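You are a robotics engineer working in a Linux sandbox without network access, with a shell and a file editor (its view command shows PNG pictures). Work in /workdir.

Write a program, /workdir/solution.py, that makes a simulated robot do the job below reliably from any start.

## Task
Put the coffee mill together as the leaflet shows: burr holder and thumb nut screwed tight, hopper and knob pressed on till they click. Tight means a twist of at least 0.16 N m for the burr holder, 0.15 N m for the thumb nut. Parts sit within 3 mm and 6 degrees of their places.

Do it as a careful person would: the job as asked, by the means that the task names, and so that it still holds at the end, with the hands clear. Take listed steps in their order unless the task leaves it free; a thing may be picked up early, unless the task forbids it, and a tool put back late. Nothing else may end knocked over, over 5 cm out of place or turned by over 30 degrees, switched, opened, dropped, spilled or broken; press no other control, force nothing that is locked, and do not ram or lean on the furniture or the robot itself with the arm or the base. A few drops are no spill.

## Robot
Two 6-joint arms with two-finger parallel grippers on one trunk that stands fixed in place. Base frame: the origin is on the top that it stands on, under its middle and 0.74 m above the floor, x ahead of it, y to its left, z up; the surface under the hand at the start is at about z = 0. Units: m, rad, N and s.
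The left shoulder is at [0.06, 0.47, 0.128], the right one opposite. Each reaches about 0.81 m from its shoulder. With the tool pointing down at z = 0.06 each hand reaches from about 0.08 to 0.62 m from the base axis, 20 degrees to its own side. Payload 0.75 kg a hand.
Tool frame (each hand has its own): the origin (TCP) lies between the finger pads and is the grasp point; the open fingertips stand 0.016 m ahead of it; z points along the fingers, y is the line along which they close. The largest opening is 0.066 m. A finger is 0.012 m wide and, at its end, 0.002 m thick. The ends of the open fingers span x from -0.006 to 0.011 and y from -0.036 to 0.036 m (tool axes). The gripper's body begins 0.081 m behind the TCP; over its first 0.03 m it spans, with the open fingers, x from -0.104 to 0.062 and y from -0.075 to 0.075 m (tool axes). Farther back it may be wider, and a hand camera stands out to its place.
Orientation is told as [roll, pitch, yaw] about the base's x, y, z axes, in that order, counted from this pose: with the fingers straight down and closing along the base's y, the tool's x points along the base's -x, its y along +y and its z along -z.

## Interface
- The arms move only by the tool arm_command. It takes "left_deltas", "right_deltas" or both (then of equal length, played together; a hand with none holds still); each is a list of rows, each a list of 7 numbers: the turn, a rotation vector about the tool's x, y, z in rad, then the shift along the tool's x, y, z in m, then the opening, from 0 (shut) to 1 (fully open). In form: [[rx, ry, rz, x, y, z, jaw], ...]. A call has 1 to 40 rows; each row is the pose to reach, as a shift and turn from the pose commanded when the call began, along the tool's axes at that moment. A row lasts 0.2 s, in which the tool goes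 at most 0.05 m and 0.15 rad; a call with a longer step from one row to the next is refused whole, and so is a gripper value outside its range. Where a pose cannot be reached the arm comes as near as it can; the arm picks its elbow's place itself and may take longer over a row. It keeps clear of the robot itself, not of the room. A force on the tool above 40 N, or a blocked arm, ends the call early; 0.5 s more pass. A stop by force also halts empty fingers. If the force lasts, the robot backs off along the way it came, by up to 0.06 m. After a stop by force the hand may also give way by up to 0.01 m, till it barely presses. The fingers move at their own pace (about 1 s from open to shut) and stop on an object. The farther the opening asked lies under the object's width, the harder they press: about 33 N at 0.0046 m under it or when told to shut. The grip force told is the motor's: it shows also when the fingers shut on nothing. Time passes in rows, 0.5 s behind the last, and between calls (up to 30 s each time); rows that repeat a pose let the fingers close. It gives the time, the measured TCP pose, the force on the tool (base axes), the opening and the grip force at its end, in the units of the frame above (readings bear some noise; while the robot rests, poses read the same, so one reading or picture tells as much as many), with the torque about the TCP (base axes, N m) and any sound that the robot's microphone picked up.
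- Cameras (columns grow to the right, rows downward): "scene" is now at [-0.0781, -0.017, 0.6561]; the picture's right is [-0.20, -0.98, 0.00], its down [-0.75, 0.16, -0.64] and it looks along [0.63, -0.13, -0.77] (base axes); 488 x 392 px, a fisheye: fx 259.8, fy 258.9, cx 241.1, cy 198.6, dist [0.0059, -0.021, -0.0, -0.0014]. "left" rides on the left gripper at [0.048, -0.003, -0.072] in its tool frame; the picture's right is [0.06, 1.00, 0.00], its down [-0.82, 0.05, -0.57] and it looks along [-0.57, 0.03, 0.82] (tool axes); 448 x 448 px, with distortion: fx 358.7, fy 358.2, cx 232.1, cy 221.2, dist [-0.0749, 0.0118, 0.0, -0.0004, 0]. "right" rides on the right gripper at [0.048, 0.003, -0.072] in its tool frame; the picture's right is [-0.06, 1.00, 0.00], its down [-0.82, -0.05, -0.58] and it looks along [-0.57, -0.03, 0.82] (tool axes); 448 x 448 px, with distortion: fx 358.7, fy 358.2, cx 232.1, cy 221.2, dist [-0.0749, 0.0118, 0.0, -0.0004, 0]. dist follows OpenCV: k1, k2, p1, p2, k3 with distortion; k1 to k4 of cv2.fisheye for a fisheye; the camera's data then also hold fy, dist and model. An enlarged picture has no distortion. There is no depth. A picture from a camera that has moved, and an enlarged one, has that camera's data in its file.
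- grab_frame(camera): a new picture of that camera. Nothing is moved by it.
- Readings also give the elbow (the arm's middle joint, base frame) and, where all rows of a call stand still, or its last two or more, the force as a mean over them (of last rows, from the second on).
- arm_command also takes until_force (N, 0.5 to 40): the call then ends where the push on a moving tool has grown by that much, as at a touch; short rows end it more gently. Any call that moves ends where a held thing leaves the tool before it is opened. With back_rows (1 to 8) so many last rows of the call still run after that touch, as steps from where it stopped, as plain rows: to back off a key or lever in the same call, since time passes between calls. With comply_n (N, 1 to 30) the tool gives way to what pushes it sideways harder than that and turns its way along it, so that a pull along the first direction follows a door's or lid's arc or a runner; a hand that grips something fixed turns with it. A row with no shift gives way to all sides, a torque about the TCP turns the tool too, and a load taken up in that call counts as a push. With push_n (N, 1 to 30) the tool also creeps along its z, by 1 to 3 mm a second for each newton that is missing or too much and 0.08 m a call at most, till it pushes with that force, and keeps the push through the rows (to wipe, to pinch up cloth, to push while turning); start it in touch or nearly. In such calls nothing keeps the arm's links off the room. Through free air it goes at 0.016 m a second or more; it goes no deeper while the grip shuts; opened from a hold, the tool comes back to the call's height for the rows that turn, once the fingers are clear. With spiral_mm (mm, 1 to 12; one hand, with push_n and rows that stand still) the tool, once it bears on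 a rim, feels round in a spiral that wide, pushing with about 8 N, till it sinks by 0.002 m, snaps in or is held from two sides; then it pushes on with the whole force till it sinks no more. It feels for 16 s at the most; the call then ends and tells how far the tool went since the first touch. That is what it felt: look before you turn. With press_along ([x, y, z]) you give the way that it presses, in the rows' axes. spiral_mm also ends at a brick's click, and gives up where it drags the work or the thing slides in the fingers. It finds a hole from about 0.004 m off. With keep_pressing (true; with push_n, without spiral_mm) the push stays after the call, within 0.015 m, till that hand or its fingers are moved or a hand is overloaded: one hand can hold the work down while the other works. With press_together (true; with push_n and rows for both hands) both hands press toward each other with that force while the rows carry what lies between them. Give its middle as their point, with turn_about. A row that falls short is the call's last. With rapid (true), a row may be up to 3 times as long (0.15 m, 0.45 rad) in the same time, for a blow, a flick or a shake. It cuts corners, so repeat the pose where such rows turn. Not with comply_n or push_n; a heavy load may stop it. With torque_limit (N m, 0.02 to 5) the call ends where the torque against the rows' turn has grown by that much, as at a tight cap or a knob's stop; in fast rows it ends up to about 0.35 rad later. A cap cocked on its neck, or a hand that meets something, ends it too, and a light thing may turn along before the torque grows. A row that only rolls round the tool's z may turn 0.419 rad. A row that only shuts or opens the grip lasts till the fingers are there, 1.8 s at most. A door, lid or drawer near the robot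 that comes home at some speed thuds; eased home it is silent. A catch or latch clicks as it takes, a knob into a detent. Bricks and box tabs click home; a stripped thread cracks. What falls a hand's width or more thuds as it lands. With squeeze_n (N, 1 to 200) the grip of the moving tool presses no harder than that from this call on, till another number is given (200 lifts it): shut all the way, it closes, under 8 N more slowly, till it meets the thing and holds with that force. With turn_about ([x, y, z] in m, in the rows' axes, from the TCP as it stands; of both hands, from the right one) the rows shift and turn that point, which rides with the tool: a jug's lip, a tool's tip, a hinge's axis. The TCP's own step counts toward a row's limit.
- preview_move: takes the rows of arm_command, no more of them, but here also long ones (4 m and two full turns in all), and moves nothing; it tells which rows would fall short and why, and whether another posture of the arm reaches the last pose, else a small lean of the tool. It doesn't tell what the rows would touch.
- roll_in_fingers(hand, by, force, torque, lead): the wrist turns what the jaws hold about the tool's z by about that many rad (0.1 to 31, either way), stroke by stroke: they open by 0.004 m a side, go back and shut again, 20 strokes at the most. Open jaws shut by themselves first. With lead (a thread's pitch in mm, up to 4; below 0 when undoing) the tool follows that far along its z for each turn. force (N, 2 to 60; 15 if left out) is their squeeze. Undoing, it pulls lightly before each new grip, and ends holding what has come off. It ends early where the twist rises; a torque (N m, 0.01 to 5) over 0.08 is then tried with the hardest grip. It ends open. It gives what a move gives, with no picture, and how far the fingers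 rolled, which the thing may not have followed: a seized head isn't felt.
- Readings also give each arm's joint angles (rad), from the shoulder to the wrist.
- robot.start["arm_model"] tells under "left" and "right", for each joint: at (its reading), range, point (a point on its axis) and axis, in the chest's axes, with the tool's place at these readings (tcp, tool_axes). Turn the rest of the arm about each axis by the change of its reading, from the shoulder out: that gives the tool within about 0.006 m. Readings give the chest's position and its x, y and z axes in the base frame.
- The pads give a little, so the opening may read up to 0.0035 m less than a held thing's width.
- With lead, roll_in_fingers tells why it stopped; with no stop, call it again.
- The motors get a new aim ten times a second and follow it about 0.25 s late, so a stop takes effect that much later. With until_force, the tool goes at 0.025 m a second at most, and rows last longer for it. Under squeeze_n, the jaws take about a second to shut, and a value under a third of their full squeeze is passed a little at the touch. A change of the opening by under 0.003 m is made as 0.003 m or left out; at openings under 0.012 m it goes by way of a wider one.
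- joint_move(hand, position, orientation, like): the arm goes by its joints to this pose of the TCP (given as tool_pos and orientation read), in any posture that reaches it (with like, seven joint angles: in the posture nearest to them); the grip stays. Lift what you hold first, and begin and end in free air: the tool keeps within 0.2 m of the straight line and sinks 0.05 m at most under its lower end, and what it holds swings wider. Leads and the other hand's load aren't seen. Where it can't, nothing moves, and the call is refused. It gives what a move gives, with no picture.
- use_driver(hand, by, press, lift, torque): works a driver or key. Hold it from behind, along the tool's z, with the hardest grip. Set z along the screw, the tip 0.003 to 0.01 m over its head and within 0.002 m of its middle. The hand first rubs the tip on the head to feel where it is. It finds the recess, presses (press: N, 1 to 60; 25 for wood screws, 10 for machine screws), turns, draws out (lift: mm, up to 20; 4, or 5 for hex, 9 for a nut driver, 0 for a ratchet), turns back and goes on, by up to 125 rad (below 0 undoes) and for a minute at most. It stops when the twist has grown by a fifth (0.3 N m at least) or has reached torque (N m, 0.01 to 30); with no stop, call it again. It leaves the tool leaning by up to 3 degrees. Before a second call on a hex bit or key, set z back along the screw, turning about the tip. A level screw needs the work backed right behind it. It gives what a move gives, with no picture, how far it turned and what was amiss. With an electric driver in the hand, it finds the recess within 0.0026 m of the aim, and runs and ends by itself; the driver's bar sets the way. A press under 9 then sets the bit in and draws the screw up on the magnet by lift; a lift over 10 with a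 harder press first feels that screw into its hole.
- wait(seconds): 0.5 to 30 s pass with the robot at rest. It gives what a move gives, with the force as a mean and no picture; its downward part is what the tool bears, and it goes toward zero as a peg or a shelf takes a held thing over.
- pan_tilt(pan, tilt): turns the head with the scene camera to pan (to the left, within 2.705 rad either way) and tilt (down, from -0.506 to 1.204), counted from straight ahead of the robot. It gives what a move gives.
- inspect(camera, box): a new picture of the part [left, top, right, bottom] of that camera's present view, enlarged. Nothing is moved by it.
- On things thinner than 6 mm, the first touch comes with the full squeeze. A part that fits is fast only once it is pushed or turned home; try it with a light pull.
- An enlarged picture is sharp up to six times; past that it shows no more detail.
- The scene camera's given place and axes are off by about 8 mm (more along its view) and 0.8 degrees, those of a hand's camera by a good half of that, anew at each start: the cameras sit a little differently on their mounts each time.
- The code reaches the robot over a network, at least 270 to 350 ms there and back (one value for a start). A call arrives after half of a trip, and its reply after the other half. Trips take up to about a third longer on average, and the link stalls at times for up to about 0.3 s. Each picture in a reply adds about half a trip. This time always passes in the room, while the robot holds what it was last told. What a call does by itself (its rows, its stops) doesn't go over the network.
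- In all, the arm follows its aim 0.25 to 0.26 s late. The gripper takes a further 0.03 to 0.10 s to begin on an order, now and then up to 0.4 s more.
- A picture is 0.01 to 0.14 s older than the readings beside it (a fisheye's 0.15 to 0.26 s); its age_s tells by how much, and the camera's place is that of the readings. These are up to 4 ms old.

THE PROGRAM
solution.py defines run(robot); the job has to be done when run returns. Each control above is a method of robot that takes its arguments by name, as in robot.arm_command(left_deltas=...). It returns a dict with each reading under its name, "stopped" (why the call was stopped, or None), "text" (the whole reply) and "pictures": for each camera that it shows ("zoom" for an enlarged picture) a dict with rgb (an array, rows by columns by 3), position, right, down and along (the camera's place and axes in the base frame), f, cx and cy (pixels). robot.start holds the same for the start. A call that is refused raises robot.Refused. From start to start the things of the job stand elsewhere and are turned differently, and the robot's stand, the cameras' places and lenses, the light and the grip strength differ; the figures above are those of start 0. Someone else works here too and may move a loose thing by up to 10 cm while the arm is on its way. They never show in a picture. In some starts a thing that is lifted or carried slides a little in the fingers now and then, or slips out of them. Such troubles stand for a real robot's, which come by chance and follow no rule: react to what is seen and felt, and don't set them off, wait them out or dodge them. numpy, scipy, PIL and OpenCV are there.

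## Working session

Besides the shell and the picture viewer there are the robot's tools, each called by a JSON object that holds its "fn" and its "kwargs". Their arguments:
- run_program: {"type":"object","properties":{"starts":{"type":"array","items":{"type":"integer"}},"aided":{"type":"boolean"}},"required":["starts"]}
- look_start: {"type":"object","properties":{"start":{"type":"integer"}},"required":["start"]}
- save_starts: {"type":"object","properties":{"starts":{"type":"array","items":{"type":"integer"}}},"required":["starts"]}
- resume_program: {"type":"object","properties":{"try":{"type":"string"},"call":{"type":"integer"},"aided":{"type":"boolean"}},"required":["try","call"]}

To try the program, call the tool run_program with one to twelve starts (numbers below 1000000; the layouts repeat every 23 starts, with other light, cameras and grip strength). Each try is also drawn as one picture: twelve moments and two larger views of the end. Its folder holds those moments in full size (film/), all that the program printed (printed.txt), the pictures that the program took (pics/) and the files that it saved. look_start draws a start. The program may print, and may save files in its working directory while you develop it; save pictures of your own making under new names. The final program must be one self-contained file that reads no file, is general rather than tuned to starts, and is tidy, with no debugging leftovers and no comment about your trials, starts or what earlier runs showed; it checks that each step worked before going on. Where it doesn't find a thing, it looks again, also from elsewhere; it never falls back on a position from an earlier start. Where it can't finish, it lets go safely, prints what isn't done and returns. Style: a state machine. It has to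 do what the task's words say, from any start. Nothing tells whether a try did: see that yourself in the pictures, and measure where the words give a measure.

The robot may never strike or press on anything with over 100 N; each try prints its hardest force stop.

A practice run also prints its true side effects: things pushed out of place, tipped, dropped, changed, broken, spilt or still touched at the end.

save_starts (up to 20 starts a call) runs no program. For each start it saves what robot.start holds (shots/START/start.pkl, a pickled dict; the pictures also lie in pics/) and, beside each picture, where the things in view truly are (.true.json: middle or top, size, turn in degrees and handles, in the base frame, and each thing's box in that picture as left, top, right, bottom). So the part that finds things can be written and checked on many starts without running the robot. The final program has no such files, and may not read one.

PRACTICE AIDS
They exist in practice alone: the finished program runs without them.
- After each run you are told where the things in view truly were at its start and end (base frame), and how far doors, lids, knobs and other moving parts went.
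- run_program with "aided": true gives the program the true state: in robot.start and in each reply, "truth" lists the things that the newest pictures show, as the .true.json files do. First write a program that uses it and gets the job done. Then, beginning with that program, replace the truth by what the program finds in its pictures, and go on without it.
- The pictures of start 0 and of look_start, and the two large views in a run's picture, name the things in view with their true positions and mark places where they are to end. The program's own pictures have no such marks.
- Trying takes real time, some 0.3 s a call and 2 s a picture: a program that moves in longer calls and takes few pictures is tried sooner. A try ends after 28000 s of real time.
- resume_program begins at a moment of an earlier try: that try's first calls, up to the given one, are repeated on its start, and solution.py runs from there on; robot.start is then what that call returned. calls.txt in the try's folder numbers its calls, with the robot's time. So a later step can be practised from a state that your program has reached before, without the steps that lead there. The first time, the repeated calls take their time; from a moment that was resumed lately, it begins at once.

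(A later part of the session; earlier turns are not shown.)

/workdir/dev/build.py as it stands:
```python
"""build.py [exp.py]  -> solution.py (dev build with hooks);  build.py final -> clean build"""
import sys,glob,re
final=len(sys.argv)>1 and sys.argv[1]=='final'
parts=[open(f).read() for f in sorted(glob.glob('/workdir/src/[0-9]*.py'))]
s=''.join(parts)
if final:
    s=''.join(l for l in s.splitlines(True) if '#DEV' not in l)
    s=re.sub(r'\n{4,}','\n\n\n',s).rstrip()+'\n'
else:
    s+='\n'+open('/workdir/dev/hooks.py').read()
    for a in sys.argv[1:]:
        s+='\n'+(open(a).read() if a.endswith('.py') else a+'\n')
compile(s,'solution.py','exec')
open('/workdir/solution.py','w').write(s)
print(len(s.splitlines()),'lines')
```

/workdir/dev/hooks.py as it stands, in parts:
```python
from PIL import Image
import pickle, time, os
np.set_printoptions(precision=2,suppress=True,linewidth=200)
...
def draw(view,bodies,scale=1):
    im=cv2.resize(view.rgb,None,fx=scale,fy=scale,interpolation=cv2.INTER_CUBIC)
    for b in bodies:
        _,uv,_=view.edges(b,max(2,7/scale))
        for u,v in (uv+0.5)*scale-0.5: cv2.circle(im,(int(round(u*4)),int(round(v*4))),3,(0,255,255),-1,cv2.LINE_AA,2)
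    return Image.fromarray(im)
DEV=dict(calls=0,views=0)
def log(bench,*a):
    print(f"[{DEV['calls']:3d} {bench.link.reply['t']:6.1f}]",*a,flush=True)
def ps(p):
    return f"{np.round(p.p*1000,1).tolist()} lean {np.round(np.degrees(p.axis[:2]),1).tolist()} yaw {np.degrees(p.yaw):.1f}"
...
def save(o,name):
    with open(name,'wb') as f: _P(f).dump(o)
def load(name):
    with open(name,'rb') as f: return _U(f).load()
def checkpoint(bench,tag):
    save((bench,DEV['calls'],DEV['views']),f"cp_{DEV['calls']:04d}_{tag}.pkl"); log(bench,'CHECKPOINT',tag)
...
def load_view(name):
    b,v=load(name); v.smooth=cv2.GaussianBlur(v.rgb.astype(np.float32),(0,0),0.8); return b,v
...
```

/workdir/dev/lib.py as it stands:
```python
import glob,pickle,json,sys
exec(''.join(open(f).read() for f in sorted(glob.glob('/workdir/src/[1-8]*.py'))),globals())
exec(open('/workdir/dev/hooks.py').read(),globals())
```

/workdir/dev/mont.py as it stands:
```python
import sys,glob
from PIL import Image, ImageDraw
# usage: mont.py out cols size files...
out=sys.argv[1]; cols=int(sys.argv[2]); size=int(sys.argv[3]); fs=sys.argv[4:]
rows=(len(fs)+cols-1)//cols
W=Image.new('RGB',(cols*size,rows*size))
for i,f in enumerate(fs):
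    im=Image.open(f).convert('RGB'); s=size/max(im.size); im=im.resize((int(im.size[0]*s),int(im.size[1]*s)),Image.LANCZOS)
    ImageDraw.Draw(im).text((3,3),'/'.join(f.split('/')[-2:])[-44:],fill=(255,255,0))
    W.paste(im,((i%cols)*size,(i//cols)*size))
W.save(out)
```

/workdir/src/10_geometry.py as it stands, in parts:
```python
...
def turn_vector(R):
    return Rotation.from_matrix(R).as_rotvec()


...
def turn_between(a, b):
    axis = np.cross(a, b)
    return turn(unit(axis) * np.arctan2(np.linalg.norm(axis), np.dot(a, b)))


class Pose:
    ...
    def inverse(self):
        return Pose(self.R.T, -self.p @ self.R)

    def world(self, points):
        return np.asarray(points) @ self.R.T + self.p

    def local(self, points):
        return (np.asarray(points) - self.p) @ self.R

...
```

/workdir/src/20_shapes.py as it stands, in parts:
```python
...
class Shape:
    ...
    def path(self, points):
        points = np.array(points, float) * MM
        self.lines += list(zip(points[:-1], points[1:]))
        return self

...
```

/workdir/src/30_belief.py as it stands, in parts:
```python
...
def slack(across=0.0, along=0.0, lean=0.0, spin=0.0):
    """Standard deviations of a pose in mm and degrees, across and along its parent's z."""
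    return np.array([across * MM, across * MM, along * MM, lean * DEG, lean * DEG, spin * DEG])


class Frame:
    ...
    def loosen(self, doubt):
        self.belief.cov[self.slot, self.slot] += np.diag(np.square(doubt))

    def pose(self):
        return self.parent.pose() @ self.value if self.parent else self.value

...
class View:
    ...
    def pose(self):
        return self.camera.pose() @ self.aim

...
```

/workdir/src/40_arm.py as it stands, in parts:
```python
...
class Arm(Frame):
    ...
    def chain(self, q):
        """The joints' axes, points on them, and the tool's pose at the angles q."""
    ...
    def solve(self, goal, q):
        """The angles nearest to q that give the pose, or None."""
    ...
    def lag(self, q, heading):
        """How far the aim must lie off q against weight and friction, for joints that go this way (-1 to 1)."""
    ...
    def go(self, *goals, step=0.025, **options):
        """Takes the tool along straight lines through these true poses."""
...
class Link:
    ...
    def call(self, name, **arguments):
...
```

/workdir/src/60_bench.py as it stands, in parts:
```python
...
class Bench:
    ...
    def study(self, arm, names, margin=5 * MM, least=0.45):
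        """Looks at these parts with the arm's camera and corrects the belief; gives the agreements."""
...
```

```bash
cd /workdir/runs/008_start2 && head -32 printed.txt; python3 ../../dev/mont.py /tmp/m.png 4 330 v001*.jpg v002*.jpg v004*.jpg v007*.jpg v011*.jpg v012*.jpg v013*.jpg v015*.jpg v018*.jpg v021*.jpg v022*.jpg v023*.jpg; sed -n '/--- 56/,/--- 57/p' replies.txt
```

```text
[  3    4.8] v001_l_hand [0.99] 
[  3    4.8] mount [ 0.59 -0.74 -4.46]
[  6   10.9] v002_r_hand [0.98] 
[  6   10.9] mount [ 2.52 -1.95 -8.61]
[  7   14.7]   miss  left [-0.29  0.55 -0.04] [-0.12  0.04 -0.26] F [1.7, -1.8, 0.1]
[  8   14.7] v003_l_holder-ring-knob-nut [0.9, 0.78, 0.62, 0.96] [318.2, 71.0, 4.0] lean [0.0, -0.0] yaw 112.0 | [370.0, 177.9, 4.0] lean [-0.0, -0.0] yaw 141.6 | [284.9, 152.3, 4.0] lean [0.0, 0.0] yaw 112.0 | [402.0, 98.9, 4.0] lean [0.0, 0.0] yaw 112.0
[  8   14.7] offs [-0.08  0.19  0.17  1.59 -0.77  2.31] [ 0.6  -0.73 -4.44]
[  9   21.0]   miss  left [ 0.27 -0.33  1.09] [-0.16 -0.47 -0.15] F [1.6, -3.1, 1.4]
[ 10   21.0] v004_l_holder-ring-knob-nut [0.88, 0.87, 0.6, 0.88] [319.5, 71.0, 3.9] lean [-0.0, 0.0] yaw 112.0 | [369.7, 178.8, 4.0] lean [-0.0, 0.0] yaw 141.8 | [284.7, 151.7, 4.1] lean [0.0, 0.0] yaw 112.0 | [403.2, 100.1, 4.0] lean [-0.0, 0.0] yaw 112.0
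[ 10   21.0] offs [ 0.1   0.13  0.32  1.68 -0.91  3.43] [ 0.65 -0.77 -4.38]
[ 12   30.4]   miss  left [-0.03  0.14  0.67] [-0.05  0.38  0.01] F [1.0, 0.3, -0.1]
[ 13   30.4] v005_l_holder-ring-knob-nut [0.87, 0.77, 0.44, 0.94] [320.0, 70.5, 3.9] lean [0.0, 0.0] yaw 112.2 | [369.6, 178.7, 4.1] lean [-0.0, 0.0] yaw 142.0 | [284.8, 151.2, 4.1] lean [0.0, 0.0] yaw 112.0 | [403.6, 100.0, 3.9] lean [-0.0, 0.0] yaw 112.0
[ 13   30.4] offs [ 0.05 -0.02  0.53  1.73 -1.13  3.63] [ 0.65 -0.71 -4.38]
[ 15   39.6]   miss  right [-0.54  1.1   0.52] [ 0.15 -0.04 -0.06] F [-0.6, -0.2, 0.2]
[ 16   39.6] v006_r_hopper-crank-spindle [0.96, 0.99, 0.74] [371.0, -355.7, 4.0] lean [-0.0, 0.0] yaw 73.0 | [313.1, -253.5, 4.0] lean [-0.0, -0.0] yaw -104.1 | [402.9, -270.8, 4.0] lean [0.0, -0.0] yaw 73.8
[ 16   39.6] offs [-0.3   0.29 -0.12  0.02  0.74  2.04] [ 2.49 -1.95 -8.64]
[ 17   45.8]   miss  right [-0.24 -0.35 -0.47] [-0.2  -0.14  0.07] F [-0.3, -1.2, -1.6]
[ 18   45.8] v007_r_hopper-crank-spindle [0.94, 0.7, 0.62] [370.4, -356.3, 3.9] lean [0.0, 0.0] yaw 72.9 | [312.4, -254.2, 3.9] lean [-0.0, -0.0] yaw -103.9 | [401.1, -271.9, 4.2] lean [0.0, -0.0] yaw 74.6
[ 18   45.8] offs [-0.34  0.43 -0.2  -0.06  0.95  1.92] [ 2.5  -1.96 -8.63]
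[ 20   55.3]   miss  right [ 0.66 -0.16 -0.14] [-0.1  -0.07 -0.19] F [0.2, -0.4, -0.5]
[ 21   55.3] v008_r_hopper-crank-spindle [0.96, 0.9, 0.71] [369.7, -357.2, 3.9] lean [0.0, 0.0] yaw 73.0 | [311.4, -255.4, 3.9] lean [-0.0, -0.0] yaw -103.7 | [399.9, -272.8, 4.2] lean [0.0, 0.0] yaw 74.0
[ 21   55.3] offs [-0.27  0.31 -0.   -0.15  1.05  1.85] [ 2.53 -2.02 -8.59]
[ 22   62.1] CHECKPOINT cal
[ 23   65.5]   miss  right [ 0.1  -0.38  1.13] [ 0.12 -0.05  0.1 ] F [2.0, 2.1, 0.0]
[ 24   65.5] v009_r_jar [0.69] [293.0, -132.3, -0.1] lean [0.0, 0.0] yaw 67.0
[ 25   68.2]   miss  right [0.76 0.97 0.44] [ 0.18  0.02 -0.1 ] F [0.7, 2.1, -0.3]
[ 28   73.2]   miss settled right [-0.65 -0.32  0.44] [0.07 0.09 0.35] F [1.1, 1.9, 0.1]
[ 29   73.2] v010_r_jar [0.69] [293.0, -132.4, -0.1] lean [0.0, 0.0] yaw 67.0
[ 30   75.7]   miss  right [-0.6  -1.47  0.6 ] [-0.09  0.14  0.02] F [-0.6, -0.6, -0.2]
[ 32   79.1]   miss settled right [-0.29 -0.07 -0.71] [-0.06  0.11  0.02] F [1.9, 3.7, 0.2]
[ 33   79.1] v011_r_jar [0.66] [292.9, -132.5, -0.1] lean [0.0, 0.0] yaw 67.0
[ 34   82.1] width 0.0562
--- 56 arm_command {'left_deltas': 2}
t: 122.4
left_tool_pos: [0.3237, 0.0738, 0.0261]
left_orientation: [0.023, 0.018, -1.065]
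left_wrist_force: [1.4, -1.0, 0.0]
left_mean force: [0.99, -2.11, -0.25]
left_wrist_torque: [-0.01, -0.03, 0.01]
left_grip_width: 0.0581
left_gripper_force: 27.7
left_joint angles: [0.993, 0.55, 0.0, 1.457, -0.026, 1.152, -0.063]
left_elbow: [0.1729, 0.2961, 0.3531]
right_tool_pos: [0.1281, -0.1262, 0.1]
right_orientation: [-0.05, -0.977, 1.412]
right_wrist_force: [-0.4, 0.7, 0.0]
right_mean force: [-0.28, 0.34, -0.27]
right_wrist_torque: [0.01, 0.0, -0.02]
right_grip_width: 0.0661
right_gripper_force: 0.1
right_joint angles: [1.396, -0.253, 0.0, 2.655, 0.161, -0.239, -0.166]
right_elbow: [0.0568, -0.4871, 0.4331]
left joints allow a turn about the tool's z of: [2.967, -3.142]
chest position: [-0.0001, -0.0001, 0.128]
chest axes: [[1.0, 0.0, 0.0], [0.0, 1.0, 0.0], [0.0, 0.0, 1.0]]
head pan, tilt: [0.154, 1.147]
--- 57 inspect {'camera': 'left', 'box': [95, 39, 378, 322]}
```

View /tmp/m.png

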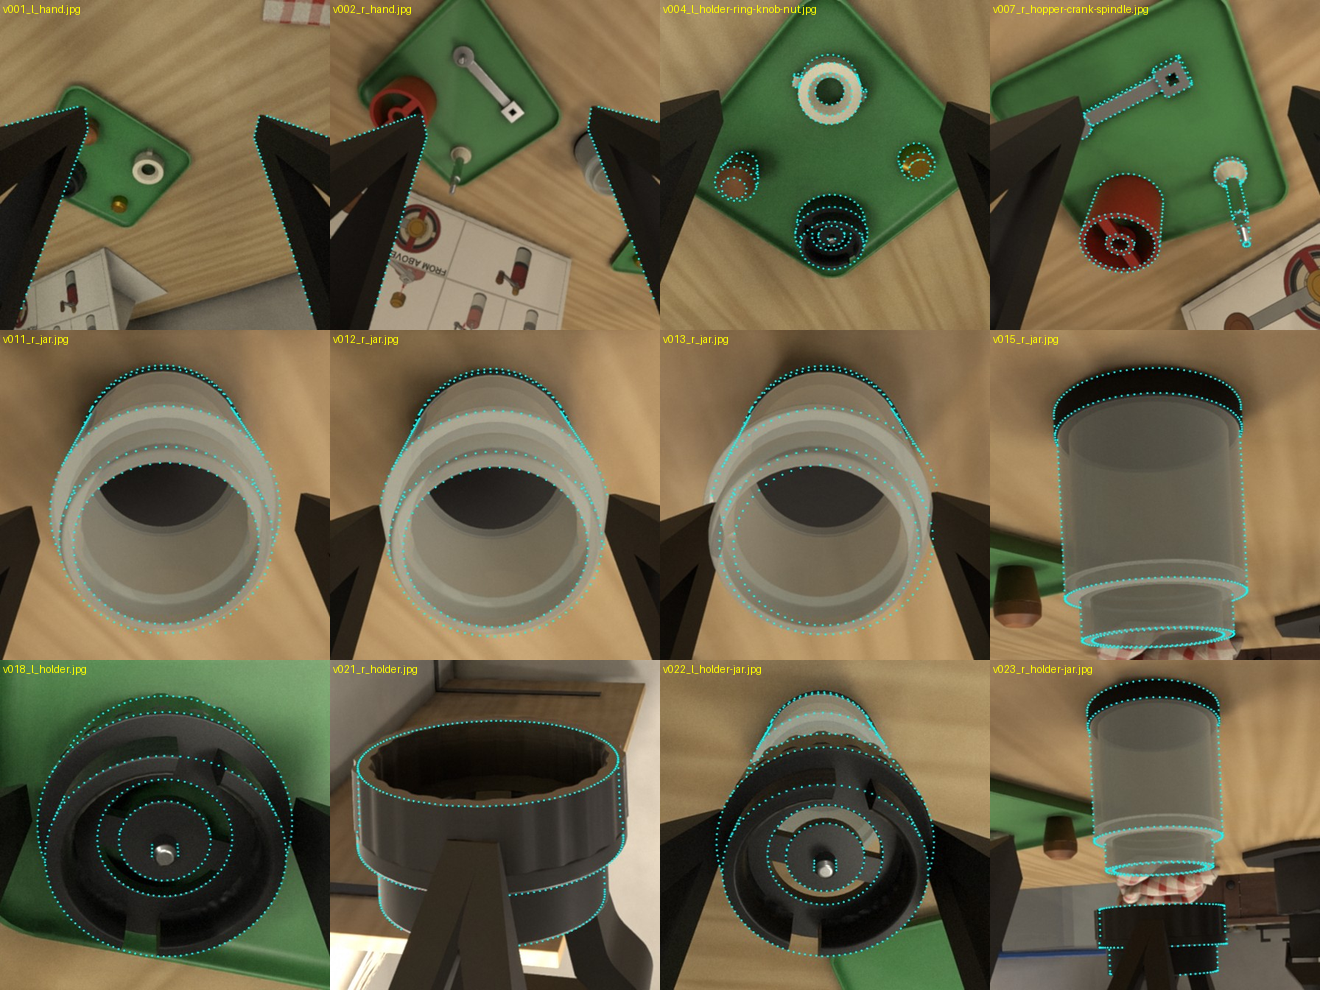

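```bash
cd /workdir/runs/008_start2 && ls pics | tail -12; python3 ../../dev/mont.py /tmp/m.png 2 600 pics/060_zoom.png pics/063_zoom.png
```

```text
072_zoom.json
072_zoom.png
075_zoom.json
075_zoom.png
078_zoom.json
078_zoom.png
079_zoom.json
079_zoom.png
081_zoom.json
081_zoom.png
082_zoom.json
082_zoom.pngTraceback (most recent call last):
  File "/workdir/runs/008_start2/../../dev/mont.py", line 8, in <module>
    im=Image.open(f).convert('RGB'); s=size/max(im.size); im=im.resize((int(im.size[0]*s),int(im.size[1]*s)),Image.LANCZOS)
       ~~~~~~~~~~^^^
    fp = builtins.open(filename, "rb")
FileNotFoundError: [Errno 2] No such file or directory: 'pics/060_zoom.png'
```

View /tmp/m.png

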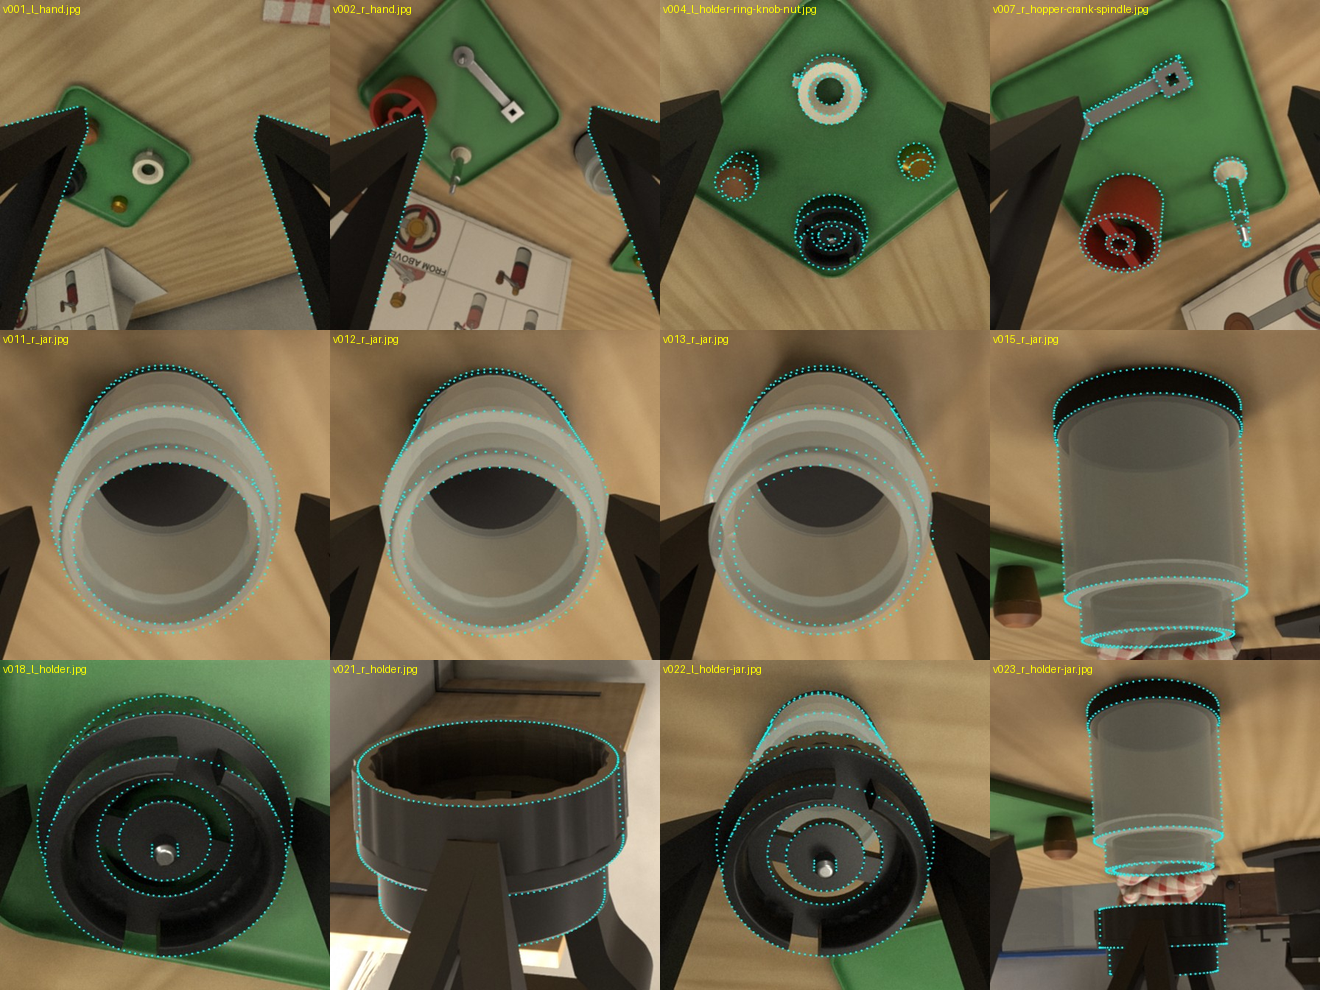

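```bash
cd /workdir && cat > dev/show.py <<'E'
"""show.py RUNDIR size cols v21 v22r ...   (suffix r = raw, brightened; u = turned upright)"""
exec(open('/workdir/dev/lib.py').read())
from PIL import ImageDraw
d,size,cols=sys.argv[1],int(sys.argv[2]),int(sys.argv[3]); ims=[]
d=glob.glob(f'/workdir/runs/{d}*')[0]
for a in sys.argv[4:]:
    n=int(''.join(c for c in a if c.isdigit())); f=glob.glob(f'{d}/v{n:03d}_*.pkl')[0]
    b,v=load_view(f); names=os.path.basename(f)[:-4].split('_')[2].split('-')
    v.rgb=(255*(v.rgb/255.)**0.6).astype(np.uint8)
    bodies=[] if 'r' in a else [v.camera.parent if k=='hand' else b.parts[k] for k in names]
    im=draw(v,bodies,size/v.rgb.shape[1])
    if v.pose().R[2,1]>0.8: im=im.rotate(180)
    ImageDraw.Draw(im).text((2,2),os.path.basename(f)[:-4],fill=(255,255,0)); ims.append(im)
out=Image.new('RGB',(size*cols,size*((len(ims)+cols-1)//cols)))
for i,im in enumerate(ims): out.paste(im,(i%cols*size,i//cols*size))
out.save('/tmp/m.png')
E
python3 dev/show.py 008 600 2 21r 23r
```

```text
(no output)
```

View /tmp/m.png

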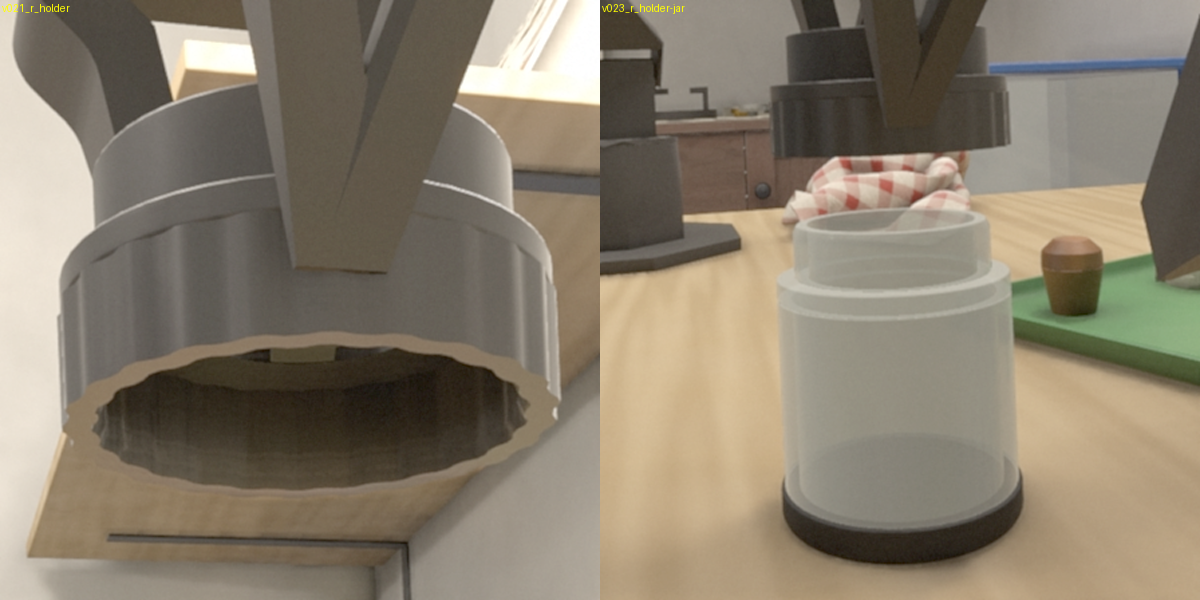

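```bash
cd /workdir && cat >> dev/hooks.py <<'E'
def resume(robot,run,call):
    DEV['robot']=robot
    b,DEV['calls'],DEV['views']=load(glob.glob(f'/workdir/runs/{run}_*/cp_{call:04d}_*.pkl')[0])
    b.link.robot=robot
    return b
def miss(b,arm,g,tag=''):
    t=arm.tool.pose(); log(b,'  miss',tag,arm.side,(t.p-g.p)*1000,np.degrees(turn_vector(t.R@g.R.T)),'F',b.link.reply[arm.side+'_wrist_force'])
def feel(b,arm,tag=''):
    r=b.link.reply; s=arm.side; qa=arm.solve(arm.aim,arm.q)
    F=np.array(r.get(s+'_mean force',r[s+'_wrist_force'])); T=np.array(r[s+'_wrist_torque'])
    ax,pv,pose=arm.chain(arm.q); tau=np.cross(ax,pose.p-pv)@F+ax@T
    log(b,'  feel',tag,'F',F,'T',T,'lag',(qa-arm.q-arm.lag(arm.q,0))*1000,'tau',tau,'w',round(arm.width*1000,1),{k:v for k,v in r.items() if 'sound' in k or 'heard' in k})
def rel(b,a,c):
    return ps(b.parts[c].pose().inverse()@b.parts[a].pose())
def tr(*names):
    print('      truth',{n:(DEV['truth'][n]['centre'],DEV['truth'][n]['yaw'],DEV['truth'][n]['tilt'],DEV['truth'][n]['foot_top_z']) for n in names if n in DEV.get('truth',{})})
E
cat > dev/e2.py <<'E'
def run(robot):
    print(list(robot.start.keys()))
    b=resume(robot,'008',63); L,R=b.arms; P=b.parts; h,j=P['holder'],P['jar']
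    def goal(z):
        now=h.pose(); return Pose(turn_between(now.axis,j.pose().axis)@now.R,j.pose().world([0,0,z]))@h.value.inverse()
    for k in range(4):
        L.go(goal(0.075)); b.study(L,['holder','jar']); b.study(R,['holder','jar']); log(b,'rel',rel(b,'holder','jar'))
        if np.linalg.norm(j.pose().local(h.pose().p)[:2])<0.0004: break
    checkpoint(b,'above')
    for z in (0.07,0.066,0.062,0.058,0.054,0.048,0.04,0.03):
        L.go(goal(z),step=0.003); feel(b,L,z); log(b,'rel',rel(b,'holder','jar'))
        if z in(0.062,0.054,0.03):
            h.loosen(slack(0.3,1,0.5)); b.study(L,['holder']); b.study(R,['holder','jar']); log(b,'rel',rel(b,'holder','jar')); tr('holder','jar')
            checkpoint(b,'z%d'%(z*1000))
E
python3 dev/build.py dev/e2.py
```

```text
887 lines
```

{"fn": "resume_program", "kwargs": {"try": "008_start2", "call": 63, "aided": true}}

```text
start 2: the program crashed; ended at 135 s after 0 calls; force stops 0; side effects: mill holder is still touched; picture: runs/009_start2/film.png
truly, at the start (base frame, m): coffee mill jar middle [0.295, -0.132, 0.036], turned 67.0 degrees; mill spindle middle [0.403, -0.272, 0.045], turned 73.0 degrees; ring burr middle [0.372, 0.181, 0.015], turned 142.0 degrees; mill crank middle [0.305, -0.294, 0.017], turned -103.0 degrees; burr holder middle [0.323, 0.071, 0.019], turned 112.0 degrees; mill hopper middle [0.373, -0.357, 0.029], turned 73.0 degrees; thumb nut middle [0.407, 0.102, 0.013], turned 112.0 degrees; crank knob middle [0.286, 0.153, 0.021], turned 112.0 degrees; dish tray middle [0.346, 0.125, 0.006], turned -68.0 degrees; dish tray middle [0.345, -0.306, 0.006], turned -107.0 degrees; leaflet middle [0.592, -0.2, 0.133], turned -86.0 degrees
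truly, at the end (base frame, m): coffee mill jar middle [0.165, -0.001, 0.036], turned 100.0 degrees; mill spindle middle [0.403, -0.272, 0.045], turned 73.0 degrees; ring burr middle [0.372, 0.181, 0.015], turned 142.0 degrees; mill crank middle [0.305, -0.294, 0.017], turned -103.0 degrees; burr holder middle [0.166, -0.001, 0.104], turned 169.0 degrees; mill hopper middle [0.373, -0.357, 0.029], turned 73.0 degrees; thumb nut middle [0.407, 0.102, 0.013], turned 112.0 degrees; crank knob middle [0.286, 0.153, 0.021], turned 112.0 degrees; dish tray middle [0.346, 0.125, 0.006], turned -68.0 degrees; dish tray middle [0.345, -0.306, 0.006], turned -107.0 degrees
['stopped', 'text', 't', 'left_tool_pos', 'left_orientation', 'left_wrist_force', 'left_wrist_torque', 'left_grip_width', 'left_gripper_force', 'left_joint angles', 'left_elbow', 'right_tool_pos', 'right_orientation', 'right_wrist_force', 'right_wrist_torque', 'right_grip_width', 'right_gripper_force', 'right_joint angles', 'right_elbow', 'chest position', 'chest axes', 'head pan, tilt', '1.88 times; it has an f, cx and cy of its own', 'truth', 'pictures', 'arm_model']
Traceback (most recent call last):
  File "solution.py", line 876, in run
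    b=resume(robot,'008',63); L,R=b.arms; P=b.parts; h,j=P['holder'],P['jar']
  File "solution.py", line 859, in resume
    b,DEV['calls'],DEV['views']=load(glob.glob(f'/workdir/runs/{run}_*/cp_{call:04d}_*.pkl')[0])
                                     ^^^^
NameError: name 'glob' is not defined. Did you forget to import 'glob'?
```

```bash
cd /workdir && sed -i 's/^import pickle, time, os$/import pickle, time, os, glob/' dev/hooks.py && python3 dev/build.py dev/e2.py
```

```text
887 lines
```

{"fn": "resume_program", "kwargs": {"try": "008_start2", "call": 63, "aided": true}}

```text
start 2: the program ran to its end; ended at 167 s after 20 calls; force stops 0; side effects: mill jar is still touched; mill holder is still touched; picture: runs/010_start2/film.png
truly, at the start (base frame, m): coffee mill jar middle [0.295, -0.132, 0.036], turned 67.0 degrees; mill spindle middle [0.403, -0.272, 0.045], turned 73.0 degrees; ring burr middle [0.372, 0.181, 0.015], turned 142.0 degrees; mill crank middle [0.305, -0.294, 0.017], turned -103.0 degrees; burr holder middle [0.323, 0.071, 0.019], turned 112.0 degrees; mill hopper middle [0.373, -0.357, 0.029], turned 73.0 degrees; thumb nut middle [0.407, 0.102, 0.013], turned 112.0 degrees; crank knob middle [0.286, 0.153, 0.021], turned 112.0 degrees; dish tray middle [0.346, 0.125, 0.006], turned -68.0 degrees; dish tray middle [0.345, -0.306, 0.006], turned -107.0 degrees; leaflet middle [0.592, -0.2, 0.133], turned -86.0 degrees
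truly, at the end (base frame, m): coffee mill jar middle [0.166, -0.005, 0.036], turned 100.0 degrees; mill spindle middle [0.403, -0.272, 0.045], turned 73.0 degrees; ring burr middle [0.372, 0.181, 0.015], turned 142.0 degrees; mill crank middle [0.305, -0.294, 0.017], turned -103.0 degrees; burr holder middle [0.166, -0.005, 0.08], turned 168.0 degrees; mill hopper middle [0.373, -0.357, 0.029], turned 73.0 degrees; thumb nut middle [0.407, 0.102, 0.013], turned 112.0 degrees; crank knob middle [0.286, 0.153, 0.021], turned 112.0 degrees; dish tray middle [0.346, 0.125, 0.006], turned -68.0 degrees; dish tray middle [0.345, -0.306, 0.006], turned -107.0 degrees
0.75 -0.11  0.31 -0.02] w 58.1 {}
[ 72  147.3] rel [-0.0, -0.1, 65.7] lean [0.0, 0.2] yaw 167.9
[ 73  147.3] v028_l_holder [0.75] [0.0, 0.2, 21.3] lean [-0.3, -0.8] yaw 12.0
[ 74  147.3] v029_r_holder-jar [0.79, 0.21] [-0.1, 0.2, 21.3] lean [-0.1, -0.9] yaw 12.0 | [163.8, -0.6, -0.0] lean [-0.0, 0.1] yaw 0.0
[ 74  147.3] rel [0.7, -0.3, 65.8] lean [-0.1, -0.2] yaw 167.9
      truth {'holder': ([0.166, -0.001, 0.08], 169.0, 1, [0.065, 0.095]), 'jar': ([0.166, -0.001, 0.036], 100.0, 1, [0.0, 0.073])}
[ 74  147.3] CHECKPOINT z62
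[ 75  151.1]   feel 0.058 F [-0.1  1.1  7.5] T [ 0.2   0.11 -0.02] lag [ 0.52  6.8   6.01  1.78 -5.35  0.52] tau [-0.05 -3.34 -1.66 -0.01  0.41 -0.03] w 58.1 {}
[ 75  151.1] rel [1.1, -1.3, 64.6] lean [-0.3, 0.5] yaw 167.8
[ 76  153.8]   feel 0.054 F [ 0.9 -0.2 12.4] T [0.41 0.09 0.02] lag [ 1.37 18.96  2.13  0.23 -0.14  0.12] tau [-0.42 -5.56 -3.33 -0.22  0.27  0.01] w 58.1 {}
[ 76  153.8] rel [1.1, -1.8, 64.1] lean [-0.3, 1.2] yaw 167.9
[ 77  153.8] v030_l_holder [0.77] [0.0, 0.3, 20.2] lean [-0.5, -1.7] yaw 12.0
[ 78  153.8] v031_r_holder-jar [0.68, 0.29] [0.0, 0.3, 20.3] lean [-0.5, -1.8] yaw 12.0 | [163.8, -0.6, -0.0] lean [-0.0, 0.1] yaw 0.0
[ 78  153.8] rel [1.1, -1.9, 65.1] lean [0.1, 0.2] yaw 167.9
      truth {'holder': ([0.166, -0.002, 0.08], 169.0, 0, [0.065, 0.094]), 'jar': ([0.166, -0.002, 0.036], 100.0, 0, [0.0, 0.072])}
[ 78  153.8] CHECKPOINT z54
[ 79  158.4]   feel 0.048 F [-0.5  0.4 17.5] T [0.61 0.11 0.02] lag [ 0.41 28.01  5.91  1.14 -5.47 -1.39] tau [ 0.17 -7.78 -4.44 -0.05  0.53 -0.  ] w 58.5 {}
[ 79  158.4] rel [1.2, -2.5, 63.2] lean [-0.4, 1.6] yaw 168.0
[ 80  161.9]   feel 0.04 F [-0.6  4.  17.6] T [0.27 0.08 0.  ] lag [ 0.64 35.98  2.77  0.85 -0.88 -0.8 ] tau [-0.16 -8.   -3.77 -0.13  0.86 -0.01] w 58.1 {}
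[ 80  161.9] rel [1.5, -3.3, 58.2] lean [-0.5, 2.1] yaw 168.1
[ 81  165.8]   feel 0.03 F [-2.3 10.3 20.6] T [0.34 0.07 0.04] lag [ 0.14 50.68  4.52  0.93 -5.77 -1.54] tau [-0.09 -9.06 -2.69 -0.09  2.14  0.03] w 58.1 {}
[ 81  165.8] rel [1.4, -4.4, 55.8] lean [-0.7, 2.8] yaw 168.2
[ 82  165.8] v032_l_holder [0.38] [0.0, 0.3, 20.3] lean [-0.5, -1.8] yaw 12.0
[ 83  165.8] v033_r_holder-jar [0.44, 0.15] [0.0, 0.3, 20.3] lean [-0.5, -1.8] yaw 12.0 | [163.8, -0.6, -0.0] lean [-0.0, 0.1] yaw 0.0
[ 83  165.8] rel [1.4, -4.4, 55.8] lean [-0.7, 2.8] yaw 168.2
      truth {'holder': ([0.166, -0.005, 0.08], 168.0, 0, [0.065, 0.094]), 'jar': ([0.166, -0.005, 0.036], 100.0, 0, [0.0, 0.072])}
[ 83  165.8] CHECKPOINT z30
```

```bash
cd /workdir && head -22 runs/010_start2/printed.txt | cut -c1-220; python3 dev/show.py 010 400 3 29 31 33; head -5 runs/010_start2/calls.txt; tail -2 runs/010_start2/calls.txt
```

```text
['stopped', 'text', 't', 'left_tool_pos', 'left_orientation', 'left_wrist_force', 'left_wrist_torque', 'left_grip_width', 'left_gripper_force', 'left_joint angles', 'left_elbow', 'right_tool_pos', 'right_orientation', 'r
[ 65  136.9] v024_l_holder-jar [0.74, 0.71] [0.0, 0.1, 21.3] lean [0.0, -0.6] yaw 12.0 | [163.9, -0.7, -0.0] lean [-0.1, 0.1] yaw 0.0
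[ 66  136.9] v025_r_holder-jar [0.67, 0.82] [0.0, 0.1, 21.3] lean [0.1, -0.6] yaw 12.0 | [163.9, -0.7, -0.0] lean [-0.1, 0.1] yaw 0.0
[ 66  136.9] rel [-0.2, -0.4, 75.8] lean [0.0, 0.0] yaw 167.8
[ 68  140.2] v026_l_holder-jar [0.75, 0.7] [0.0, 0.1, 21.3] lean [0.1, -0.6] yaw 12.0 | [163.8, -0.7, -0.0] lean [-0.1, 0.1] yaw 0.0
[ 69  140.2] v027_r_holder-jar [0.67, 0.82] [0.0, 0.1, 21.3] lean [0.1, -0.6] yaw 12.0 | [163.9, -0.7, -0.0] lean [-0.1, 0.1] yaw 0.0
[ 69  140.2] rel [-0.4, -0.0, 75.0] lean [0.0, 0.1] yaw 167.8
[ 69  140.2] CHECKPOINT above
[ 70  143.6]   feel 0.07 F [ 1.3 -1.2 -0.8] T [-0.1  -0.09  0.  ] lag [-1.02 -1.16  0.53 -0.33  1.25  0.67] tau [-0.48  0.21 -0.29 -0.26 -0.4   0.  ] w 58.1 {}
[ 70  143.6] rel [-0.5, -0.7, 69.3] lean [-0.0, 0.1] yaw 167.7
[ 71  145.4]   feel 0.066 F [-0.3  2.2 -2.1] T [-0.15 -0.06  0.01] lag [-0.07  0.77 -1.55 -1.36 -0.11 -0.05] tau [-0.11  0.94  1.07 -0.04  0.28  0.02] w 58.1 {}
[ 71  145.4] rel [-0.5, 0.6, 65.8] lean [0.1, -0.1] yaw 167.8
[ 72  147.3]   feel 0.062 F [0.3 0.2 3.7] T [ 0.28  0.04 -0.01] lag [ 0.39  3.64  2.37 -0.77 -4.25 -1.29] tau [-0.15 -1.49 -0.75 -0.11  0.31 -0.02] w 58.1 {}
[ 72  147.3] rel [-0.0, -0.1, 65.7] lean [0.0, 0.2] yaw 167.9
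[ 73  147.3] v028_l_holder [0.75] [0.0, 0.2, 21.3] lean [-0.3, -0.8] yaw 12.0
[ 74  147.3] v029_r_holder-jar [0.79, 0.21] [-0.1, 0.2, 21.3] lean [-0.1, -0.9] yaw 12.0 | [163.8, -0.6, -0.0] lean [-0.0, 0.1] yaw 0.0
[ 74  147.3] rel [0.7, -0.3, 65.8] lean [-0.1, -0.2] yaw 167.9
      truth {'holder': ([0.166, -0.001, 0.08], 169.0, 1, [0.065, 0.095]), 'jar': ([0.166, -0.001, 0.036], 100.0, 1, [0.0, 0.073])}
[ 74  147.3] CHECKPOINT z62
[ 75  151.1]   feel 0.058 F [-0.1  1.1  7.5] T [ 0.2   0.11 -0.02] lag [ 0.52  6.8   6.01  1.78 -5.35  0.52] tau [-0.05 -3.34 -1.66 -0.01  0.41 -0.03] w 58.1 {}
[ 75  151.1] rel [1.1, -1.3, 64.6] lean [-0.3, 0.5] yaw 167.8
[ 76  153.8]   feel 0.054 F [ 0.9 -0.2 12.4] T [0.41 0.09 0.02] lag [ 1.37 18.96  2.13  0.23 -0.14  0.12] tau [-0.42 -5.56 -3.33 -0.22  0.27  0.01] w 58.1 {}
1 0.9 s joint_move
2 4.8 s arm_command
3 5.2 s grab_frame
4 6.8 s joint_move
5 10.9 s arm_command
82 166.2 s inspect
83 167.1 s inspect
```

View /tmp/m.png

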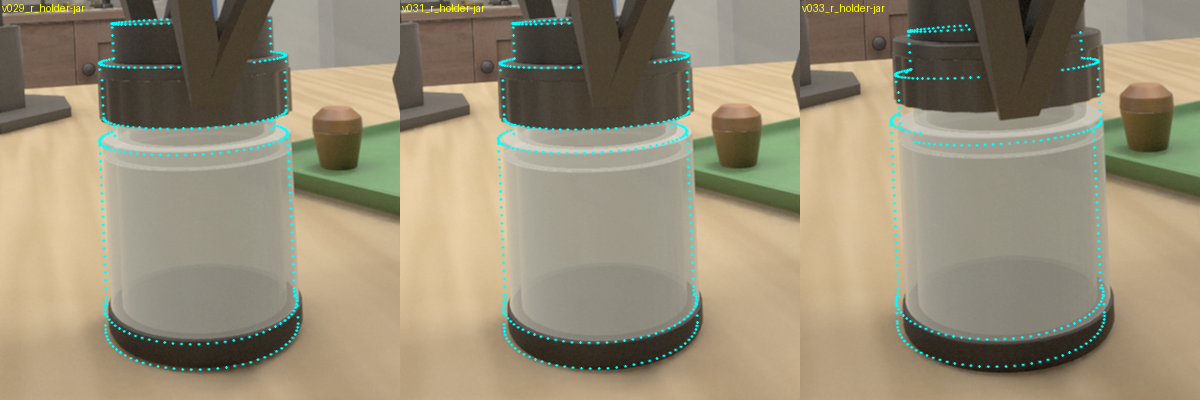

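```bash
cd /workdir && cat > dev/e3.py <<'E'
def run(robot):
    b=resume(robot,'010',74); L,R=b.arms; P=b.parts; h,j=P['holder'],P['jar']
    def chk():
        h.loosen(slack(0.3,1,0.5)); j.loosen(slack(1.5,0.1,0.3)); b.study(L,['holder']); b.study(R,['holder','jar']); log(b,'rel',rel(b,'holder','jar')); tr('holder','jar')
    for k in range(4):
        r=b.link.call('arm_command',left_deltas=[[0,0,0.1*(i+1),0,0,0,0] for i in range(10)],push_n=8,torque_limit=0.3)
        feel(b,L); print(r['text'][-500:] if k==0 else ''); chk()
    checkpoint(b,'turned')
    r=b.link.call('roll_in_fingers',hand='left',by=6,force=30,torque=0.2,lead=3)
    print(r['text']); feel(b,L); chk()
E
python3 dev/build.py dev/e3.py
```

```text
883 lines
```

{"fn": "resume_program", "kwargs": {"try": "010_start2", "call": 74, "aided": true}}

```text
start 2: the program ran to its end; ended at 232 s after 15 calls; force stops 0; side effects: none; picture: runs/011_start2/film.png
truly, at the start (base frame, m): coffee mill jar middle [0.295, -0.132, 0.036], turned 67.0 degrees; mill spindle middle [0.403, -0.272, 0.045], turned 73.0 degrees; ring burr middle [0.372, 0.181, 0.015], turned 142.0 degrees; mill crank middle [0.305, -0.294, 0.017], turned -103.0 degrees; burr holder middle [0.323, 0.071, 0.019], turned 112.0 degrees; mill hopper middle [0.373, -0.357, 0.029], turned 73.0 degrees; thumb nut middle [0.407, 0.102, 0.013], turned 112.0 degrees; crank knob middle [0.286, 0.153, 0.021], turned 112.0 degrees; dish tray middle [0.346, 0.125, 0.006], turned -68.0 degrees; dish tray middle [0.345, -0.306, 0.006], turned -107.0 degrees; leaflet middle [0.592, -0.2, 0.133], turned -86.0 degrees
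truly, at the end (base frame, m): coffee mill jar middle [0.175, -0.013, 0.036], turned -32.0 degrees; mill spindle middle [0.403, -0.272, 0.045], turned 73.0 degrees; ring burr middle [0.372, 0.181, 0.015], turned 142.0 degrees; mill crank middle [0.305, -0.294, 0.017], turned -103.0 degrees; burr holder middle [0.175, -0.013, 0.075], turned -23.0 degrees; mill hopper middle [0.373, -0.357, 0.029], turned 73.0 degrees; thumb nut middle [0.407, 0.102, 0.013], turned 112.0 degrees; crank knob middle [0.286, 0.153, 0.021], turned 112.0 degrees; dish tray middle [0.346, 0.125, 0.006], turned -68.0 degrees; dish tray middle [0.345, -0.306, 0.006], turned -107.0 degrees
.27  0.03] w 58.1 {}

[ 82  161.3] v034_l_holder [0.74] [0.1, -0.1, 19.6] lean [-0.1, -0.1] yaw 12.0
[ 83  161.3] v035_r_holder-jar [0.71, 0.67] [0.1, -0.1, 19.6] lean [-0.1, -0.0] yaw 12.0 | [165.8, -3.9, 0.3] lean [-0.7, 1.6] yaw 0.0
[ 83  161.3] rel [-0.7, -4.2, 63.6] lean [0.2, 1.0] yaw -3.5
      truth {'holder': ([0.165, -0.005, 0.079], -3.0, 2, [0.063, 0.095]), 'jar': ([0.166, -0.007, 0.037], 85.0, 2, [0.0, 0.074])}
[ 84  166.3]   feel  F [-1.3 -1.5  6.8] T [0.13 0.09 0.06] lag [   -2.16     7.77   -19.87    -1.37    51.71 -2293.97] tau [ 0.72 -3.2  -2.2   0.33 -0.15  0.06] w 58.1 {}

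[ 85  166.3] v036_l_holder [0.7] [-0.1, 0.1, 19.4] lean [0.7, -0.0] yaw 12.0
[ 86  166.3] v037_r_holder-jar [0.62, 0.85] [-0.1, 0.1, 19.4] lean [0.7, -0.0] yaw 12.0 | [163.7, -6.4, 0.2] lean [-0.1, 0.4] yaw 0.0
[ 86  166.3] rel [0.6, -2.5, 62.3] lean [-0.0, 2.1] yaw -60.9
      truth {'holder': ([0.165, -0.007, 0.078], -61.0, 0, [0.063, 0.092]), 'jar': ([0.165, -0.007, 0.036], 83.0, 0, [0.0, 0.072])}
[ 86  166.3] CHECKPOINT turned
t: 230.8
left_tool_pos: [0.1702, -0.0067, 0.0959]
left_orientation: [-0.031, 0.033, 2.032]
left_wrist_force: [-0.2, -1.1, -0.9]
left_mean force: [0.64, -0.92, -0.25]
left_wrist_torque: [-0.05, -0.06, -0.02]
left_grip_width: 0.0654
left_gripper_force: 0.2
left_joint angles: [1.36, 0.485, 0.0, 1.323, -0.04, 1.309, -2.883]
left_elbow: [0.0999, 0.2822, 0.3661]
right_tool_pos: [0.1282, -0.1264, 0.1001]
right_orientation: [-0.049, -0.976, 1.41]
right_wrist_force: [-0.1, -0.5, -0.1]
right_mean force: [-0.13, 0.02, 0.17]
right_wrist_torque: [0.03, 0.02, 0.0]
right_grip_width: 0.0661
right_gripper_force: 0.0
right_joint angles: [1.396, -0.253, 0.0, 2.655, 0.159, -0.239, -0.164]
right_elbow: [0.057, -0.4871, 0.4329]
chest position: [-0.0001, -0.0001, 0.128]
chest axes: [[1.0, 0.0, 0.0], [0.0, 1.0, 0.0], [0.0, 0.0, 1.0]]
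head pan, tilt: [0.154, 1.147]
fingers rolled: 5.69
strokes: 4
[ 87  230.8]   feel  F [ 0.64 -0.92 -0.25] T [-0.05 -0.06 -0.02] lag [   -4.86    -6.37    47.9      6.35   -18.49 -2112.93] tau [-0.18  0.03 -0.27 -0.13 -0.27 -0.02] w 65.4 {}
[ 88  230.8] v038_l_holder [0.28] [-0.1, 0.1, 19.4] lean [0.7, -0.0] yaw 12.0
[ 89  230.8] v039_r_holder-jar [0.35, 0.2] [-0.1, 0.1, 19.4] lean [0.7, -0.0] yaw 12.0 | [163.7, -6.4, 0.2] lean [-0.1, 0.4] yaw 0.0
[ 89  230.8] rel [1.6, -6.2, 74.8] lean [-0.3, 1.0] yaw -71.5
      truth {'holder': ([0.175, -0.013, 0.075], -23.0, 0, [0.061, 0.09]), 'jar': ([0.175, -0.013, 0.036], -32.0, 0, [0.0, 0.072])}
```

```bash
cd /workdir && grep -v -e '^right_' -e '^chest' -e '^head' -e '_elbow' runs/011_start2/printed.txt | cut -c1-250
```

```text
[ 75  151.5]   feel  F [ 0.1 -2.2  7.8] T [-0.01  0.15  0.04] lag [  0.08   7.84  -9.65  -1.39  28.18 988.64] tau [ 0.16 -3.84 -2.88  0.18 -0.46  0.04] w 58.1 {}
[0.1282, -0.1264, 0.1]
left joints allow a turn about the tool's z of: [3.316, -2.618]
[ 76  151.5] v030_l_holder [0.68] [-0.1, 0.2, 21.0] lean [-0.8, -1.4] yaw 12.0
[ 77  151.5] v031_r_holder-jar [0.77, 0.85] [-0.1, 0.2, 21.0] lean [-0.8, -1.3] yaw 12.0 | [165.4, -3.7, 0.0] lean [-0.3, 0.0] yaw 0.0
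[ 77  151.5] rel [0.5, -1.0, 64.0] lean [-0.5, 1.0] yaw 111.3
      truth {'holder': ([0.166, -0.005, 0.079], 112.0, 0, [0.065, 0.094]), 'jar': ([0.167, -0.005, 0.036], 93.0, 0, [0.0, 0.072])}
[ 78  156.5]   feel  F [ 0.7 -4.4 13. ] T [0.26 0.43 0.05] lag [  -2.11    8.07  -11.42   -4.32   33.24 1993.43] tau [ 0.1  -6.13 -4.74  0.34 -0.63  0.05] w 58.1 {}

[ 79  156.5] v032_l_holder [0.62] [-0.0, 0.1, 20.5] lean [-1.1, -0.6] yaw 12.0
[ 80  156.5] v033_r_holder-jar [0.62, 0.58] [-0.0, 0.1, 20.5] lean [-1.1, -0.7] yaw 12.0 | [165.6, -4.2, 0.1] lean [-0.9, 0.3] yaw 0.0
[ 80  156.5] rel [-1.2, -3.9, 64.6] lean [-0.6, 1.6] yaw 53.6
      truth {'holder': ([0.165, -0.006, 0.079], 54.0, 2, [0.064, 0.095]), 'jar': ([0.166, -0.006, 0.037], 89.0, 2, [0.0, 0.074])}
[ 81  161.3]   feel  F [ 0.2 -3.4 12.9] T [0.46 0.2  0.04] lag [  -0.94    8.97  -16.14   -2.58   39.21 2989.6 ] tau [ 0.24 -5.89 -4.27  0.13 -0.27  0.03] w 58.1 {}

[ 82  161.3] v034_l_holder [0.74] [0.1, -0.1, 19.6] lean [-0.1, -0.1] yaw 12.0
[ 83  161.3] v035_r_holder-jar [0.71, 0.67] [0.1, -0.1, 19.6] lean [-0.1, -0.0] yaw 12.0 | [165.8, -3.9, 0.3] lean [-0.7, 1.6] yaw 0.0
[ 83  161.3] rel [-0.7, -4.2, 63.6] lean [0.2, 1.0] yaw -3.5
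      truth {'holder': ([0.165, -0.005, 0.079], -3.0, 2, [0.063, 0.095]), 'jar': ([0.166, -0.007, 0.037], 85.0, 2, [0.0, 0.074])}
[ 84  166.3]   feel  F [-1.3 -1.5  6.8] T [0.13 0.09 0.06] lag [   -2.16     7.77   -19.87    -1.37    51.71 -2293.97] tau [ 0.72 -3.2  -2.2   0.33 -0.15  0.06] w 58.1 {}

[ 85  166.3] v036_l_holder [0.7] [-0.1, 0.1, 19.4] lean [0.7, -0.0] yaw 12.0
[ 86  166.3] v037_r_holder-jar [0.62, 0.85] [-0.1, 0.1, 19.4] lean [0.7, -0.0] yaw 12.0 | [163.7, -6.4, 0.2] lean [-0.1, 0.4] yaw 0.0
[ 86  166.3] rel [0.6, -2.5, 62.3] lean [-0.0, 2.1] yaw -60.9
      truth {'holder': ([0.165, -0.007, 0.078], -61.0, 0, [0.063, 0.092]), 'jar': ([0.165, -0.007, 0.036], 83.0, 0, [0.0, 0.072])}
[ 86  166.3] CHECKPOINT turned
t: 230.8
left_tool_pos: [0.1702, -0.0067, 0.0959]
left_orientation: [-0.031, 0.033, 2.032]
left_wrist_force: [-0.2, -1.1, -0.9]
left_mean force: [0.64, -0.92, -0.25]
left_wrist_torque: [-0.05, -0.06, -0.02]
left_grip_width: 0.0654
left_gripper_force: 0.2
left_joint angles: [1.36, 0.485, 0.0, 1.323, -0.04, 1.309, -2.883]
fingers rolled: 5.69
strokes: 4
[ 87  230.8]   feel  F [ 0.64 -0.92 -0.25] T [-0.05 -0.06 -0.02] lag [   -4.86    -6.37    47.9      6.35   -18.49 -2112.93] tau [-0.18  0.03 -0.27 -0.13 -0.27 -0.02] w 65.4 {}
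[ 88  230.8] v038_l_holder [0.28] [-0.1, 0.1, 19.4] lean [0.7, -0.0] yaw 12.0
[ 89  230.8] v039_r_holder-jar [0.35, 0.2] [-0.1, 0.1, 19.4] lean [0.7, -0.0] yaw 12.0 | [163.7, -6.4, 0.2] lean [-0.1, 0.4] yaw 0.0
[ 89  230.8] rel [1.6, -6.2, 74.8] lean [-0.3, 1.0] yaw -71.5
      truth {'holder': ([0.175, -0.013, 0.075], -23.0, 0, [0.061, 0.09]), 'jar': ([0.175, -0.013, 0.036], -32.0, 0, [0.0, 0.072])}
```

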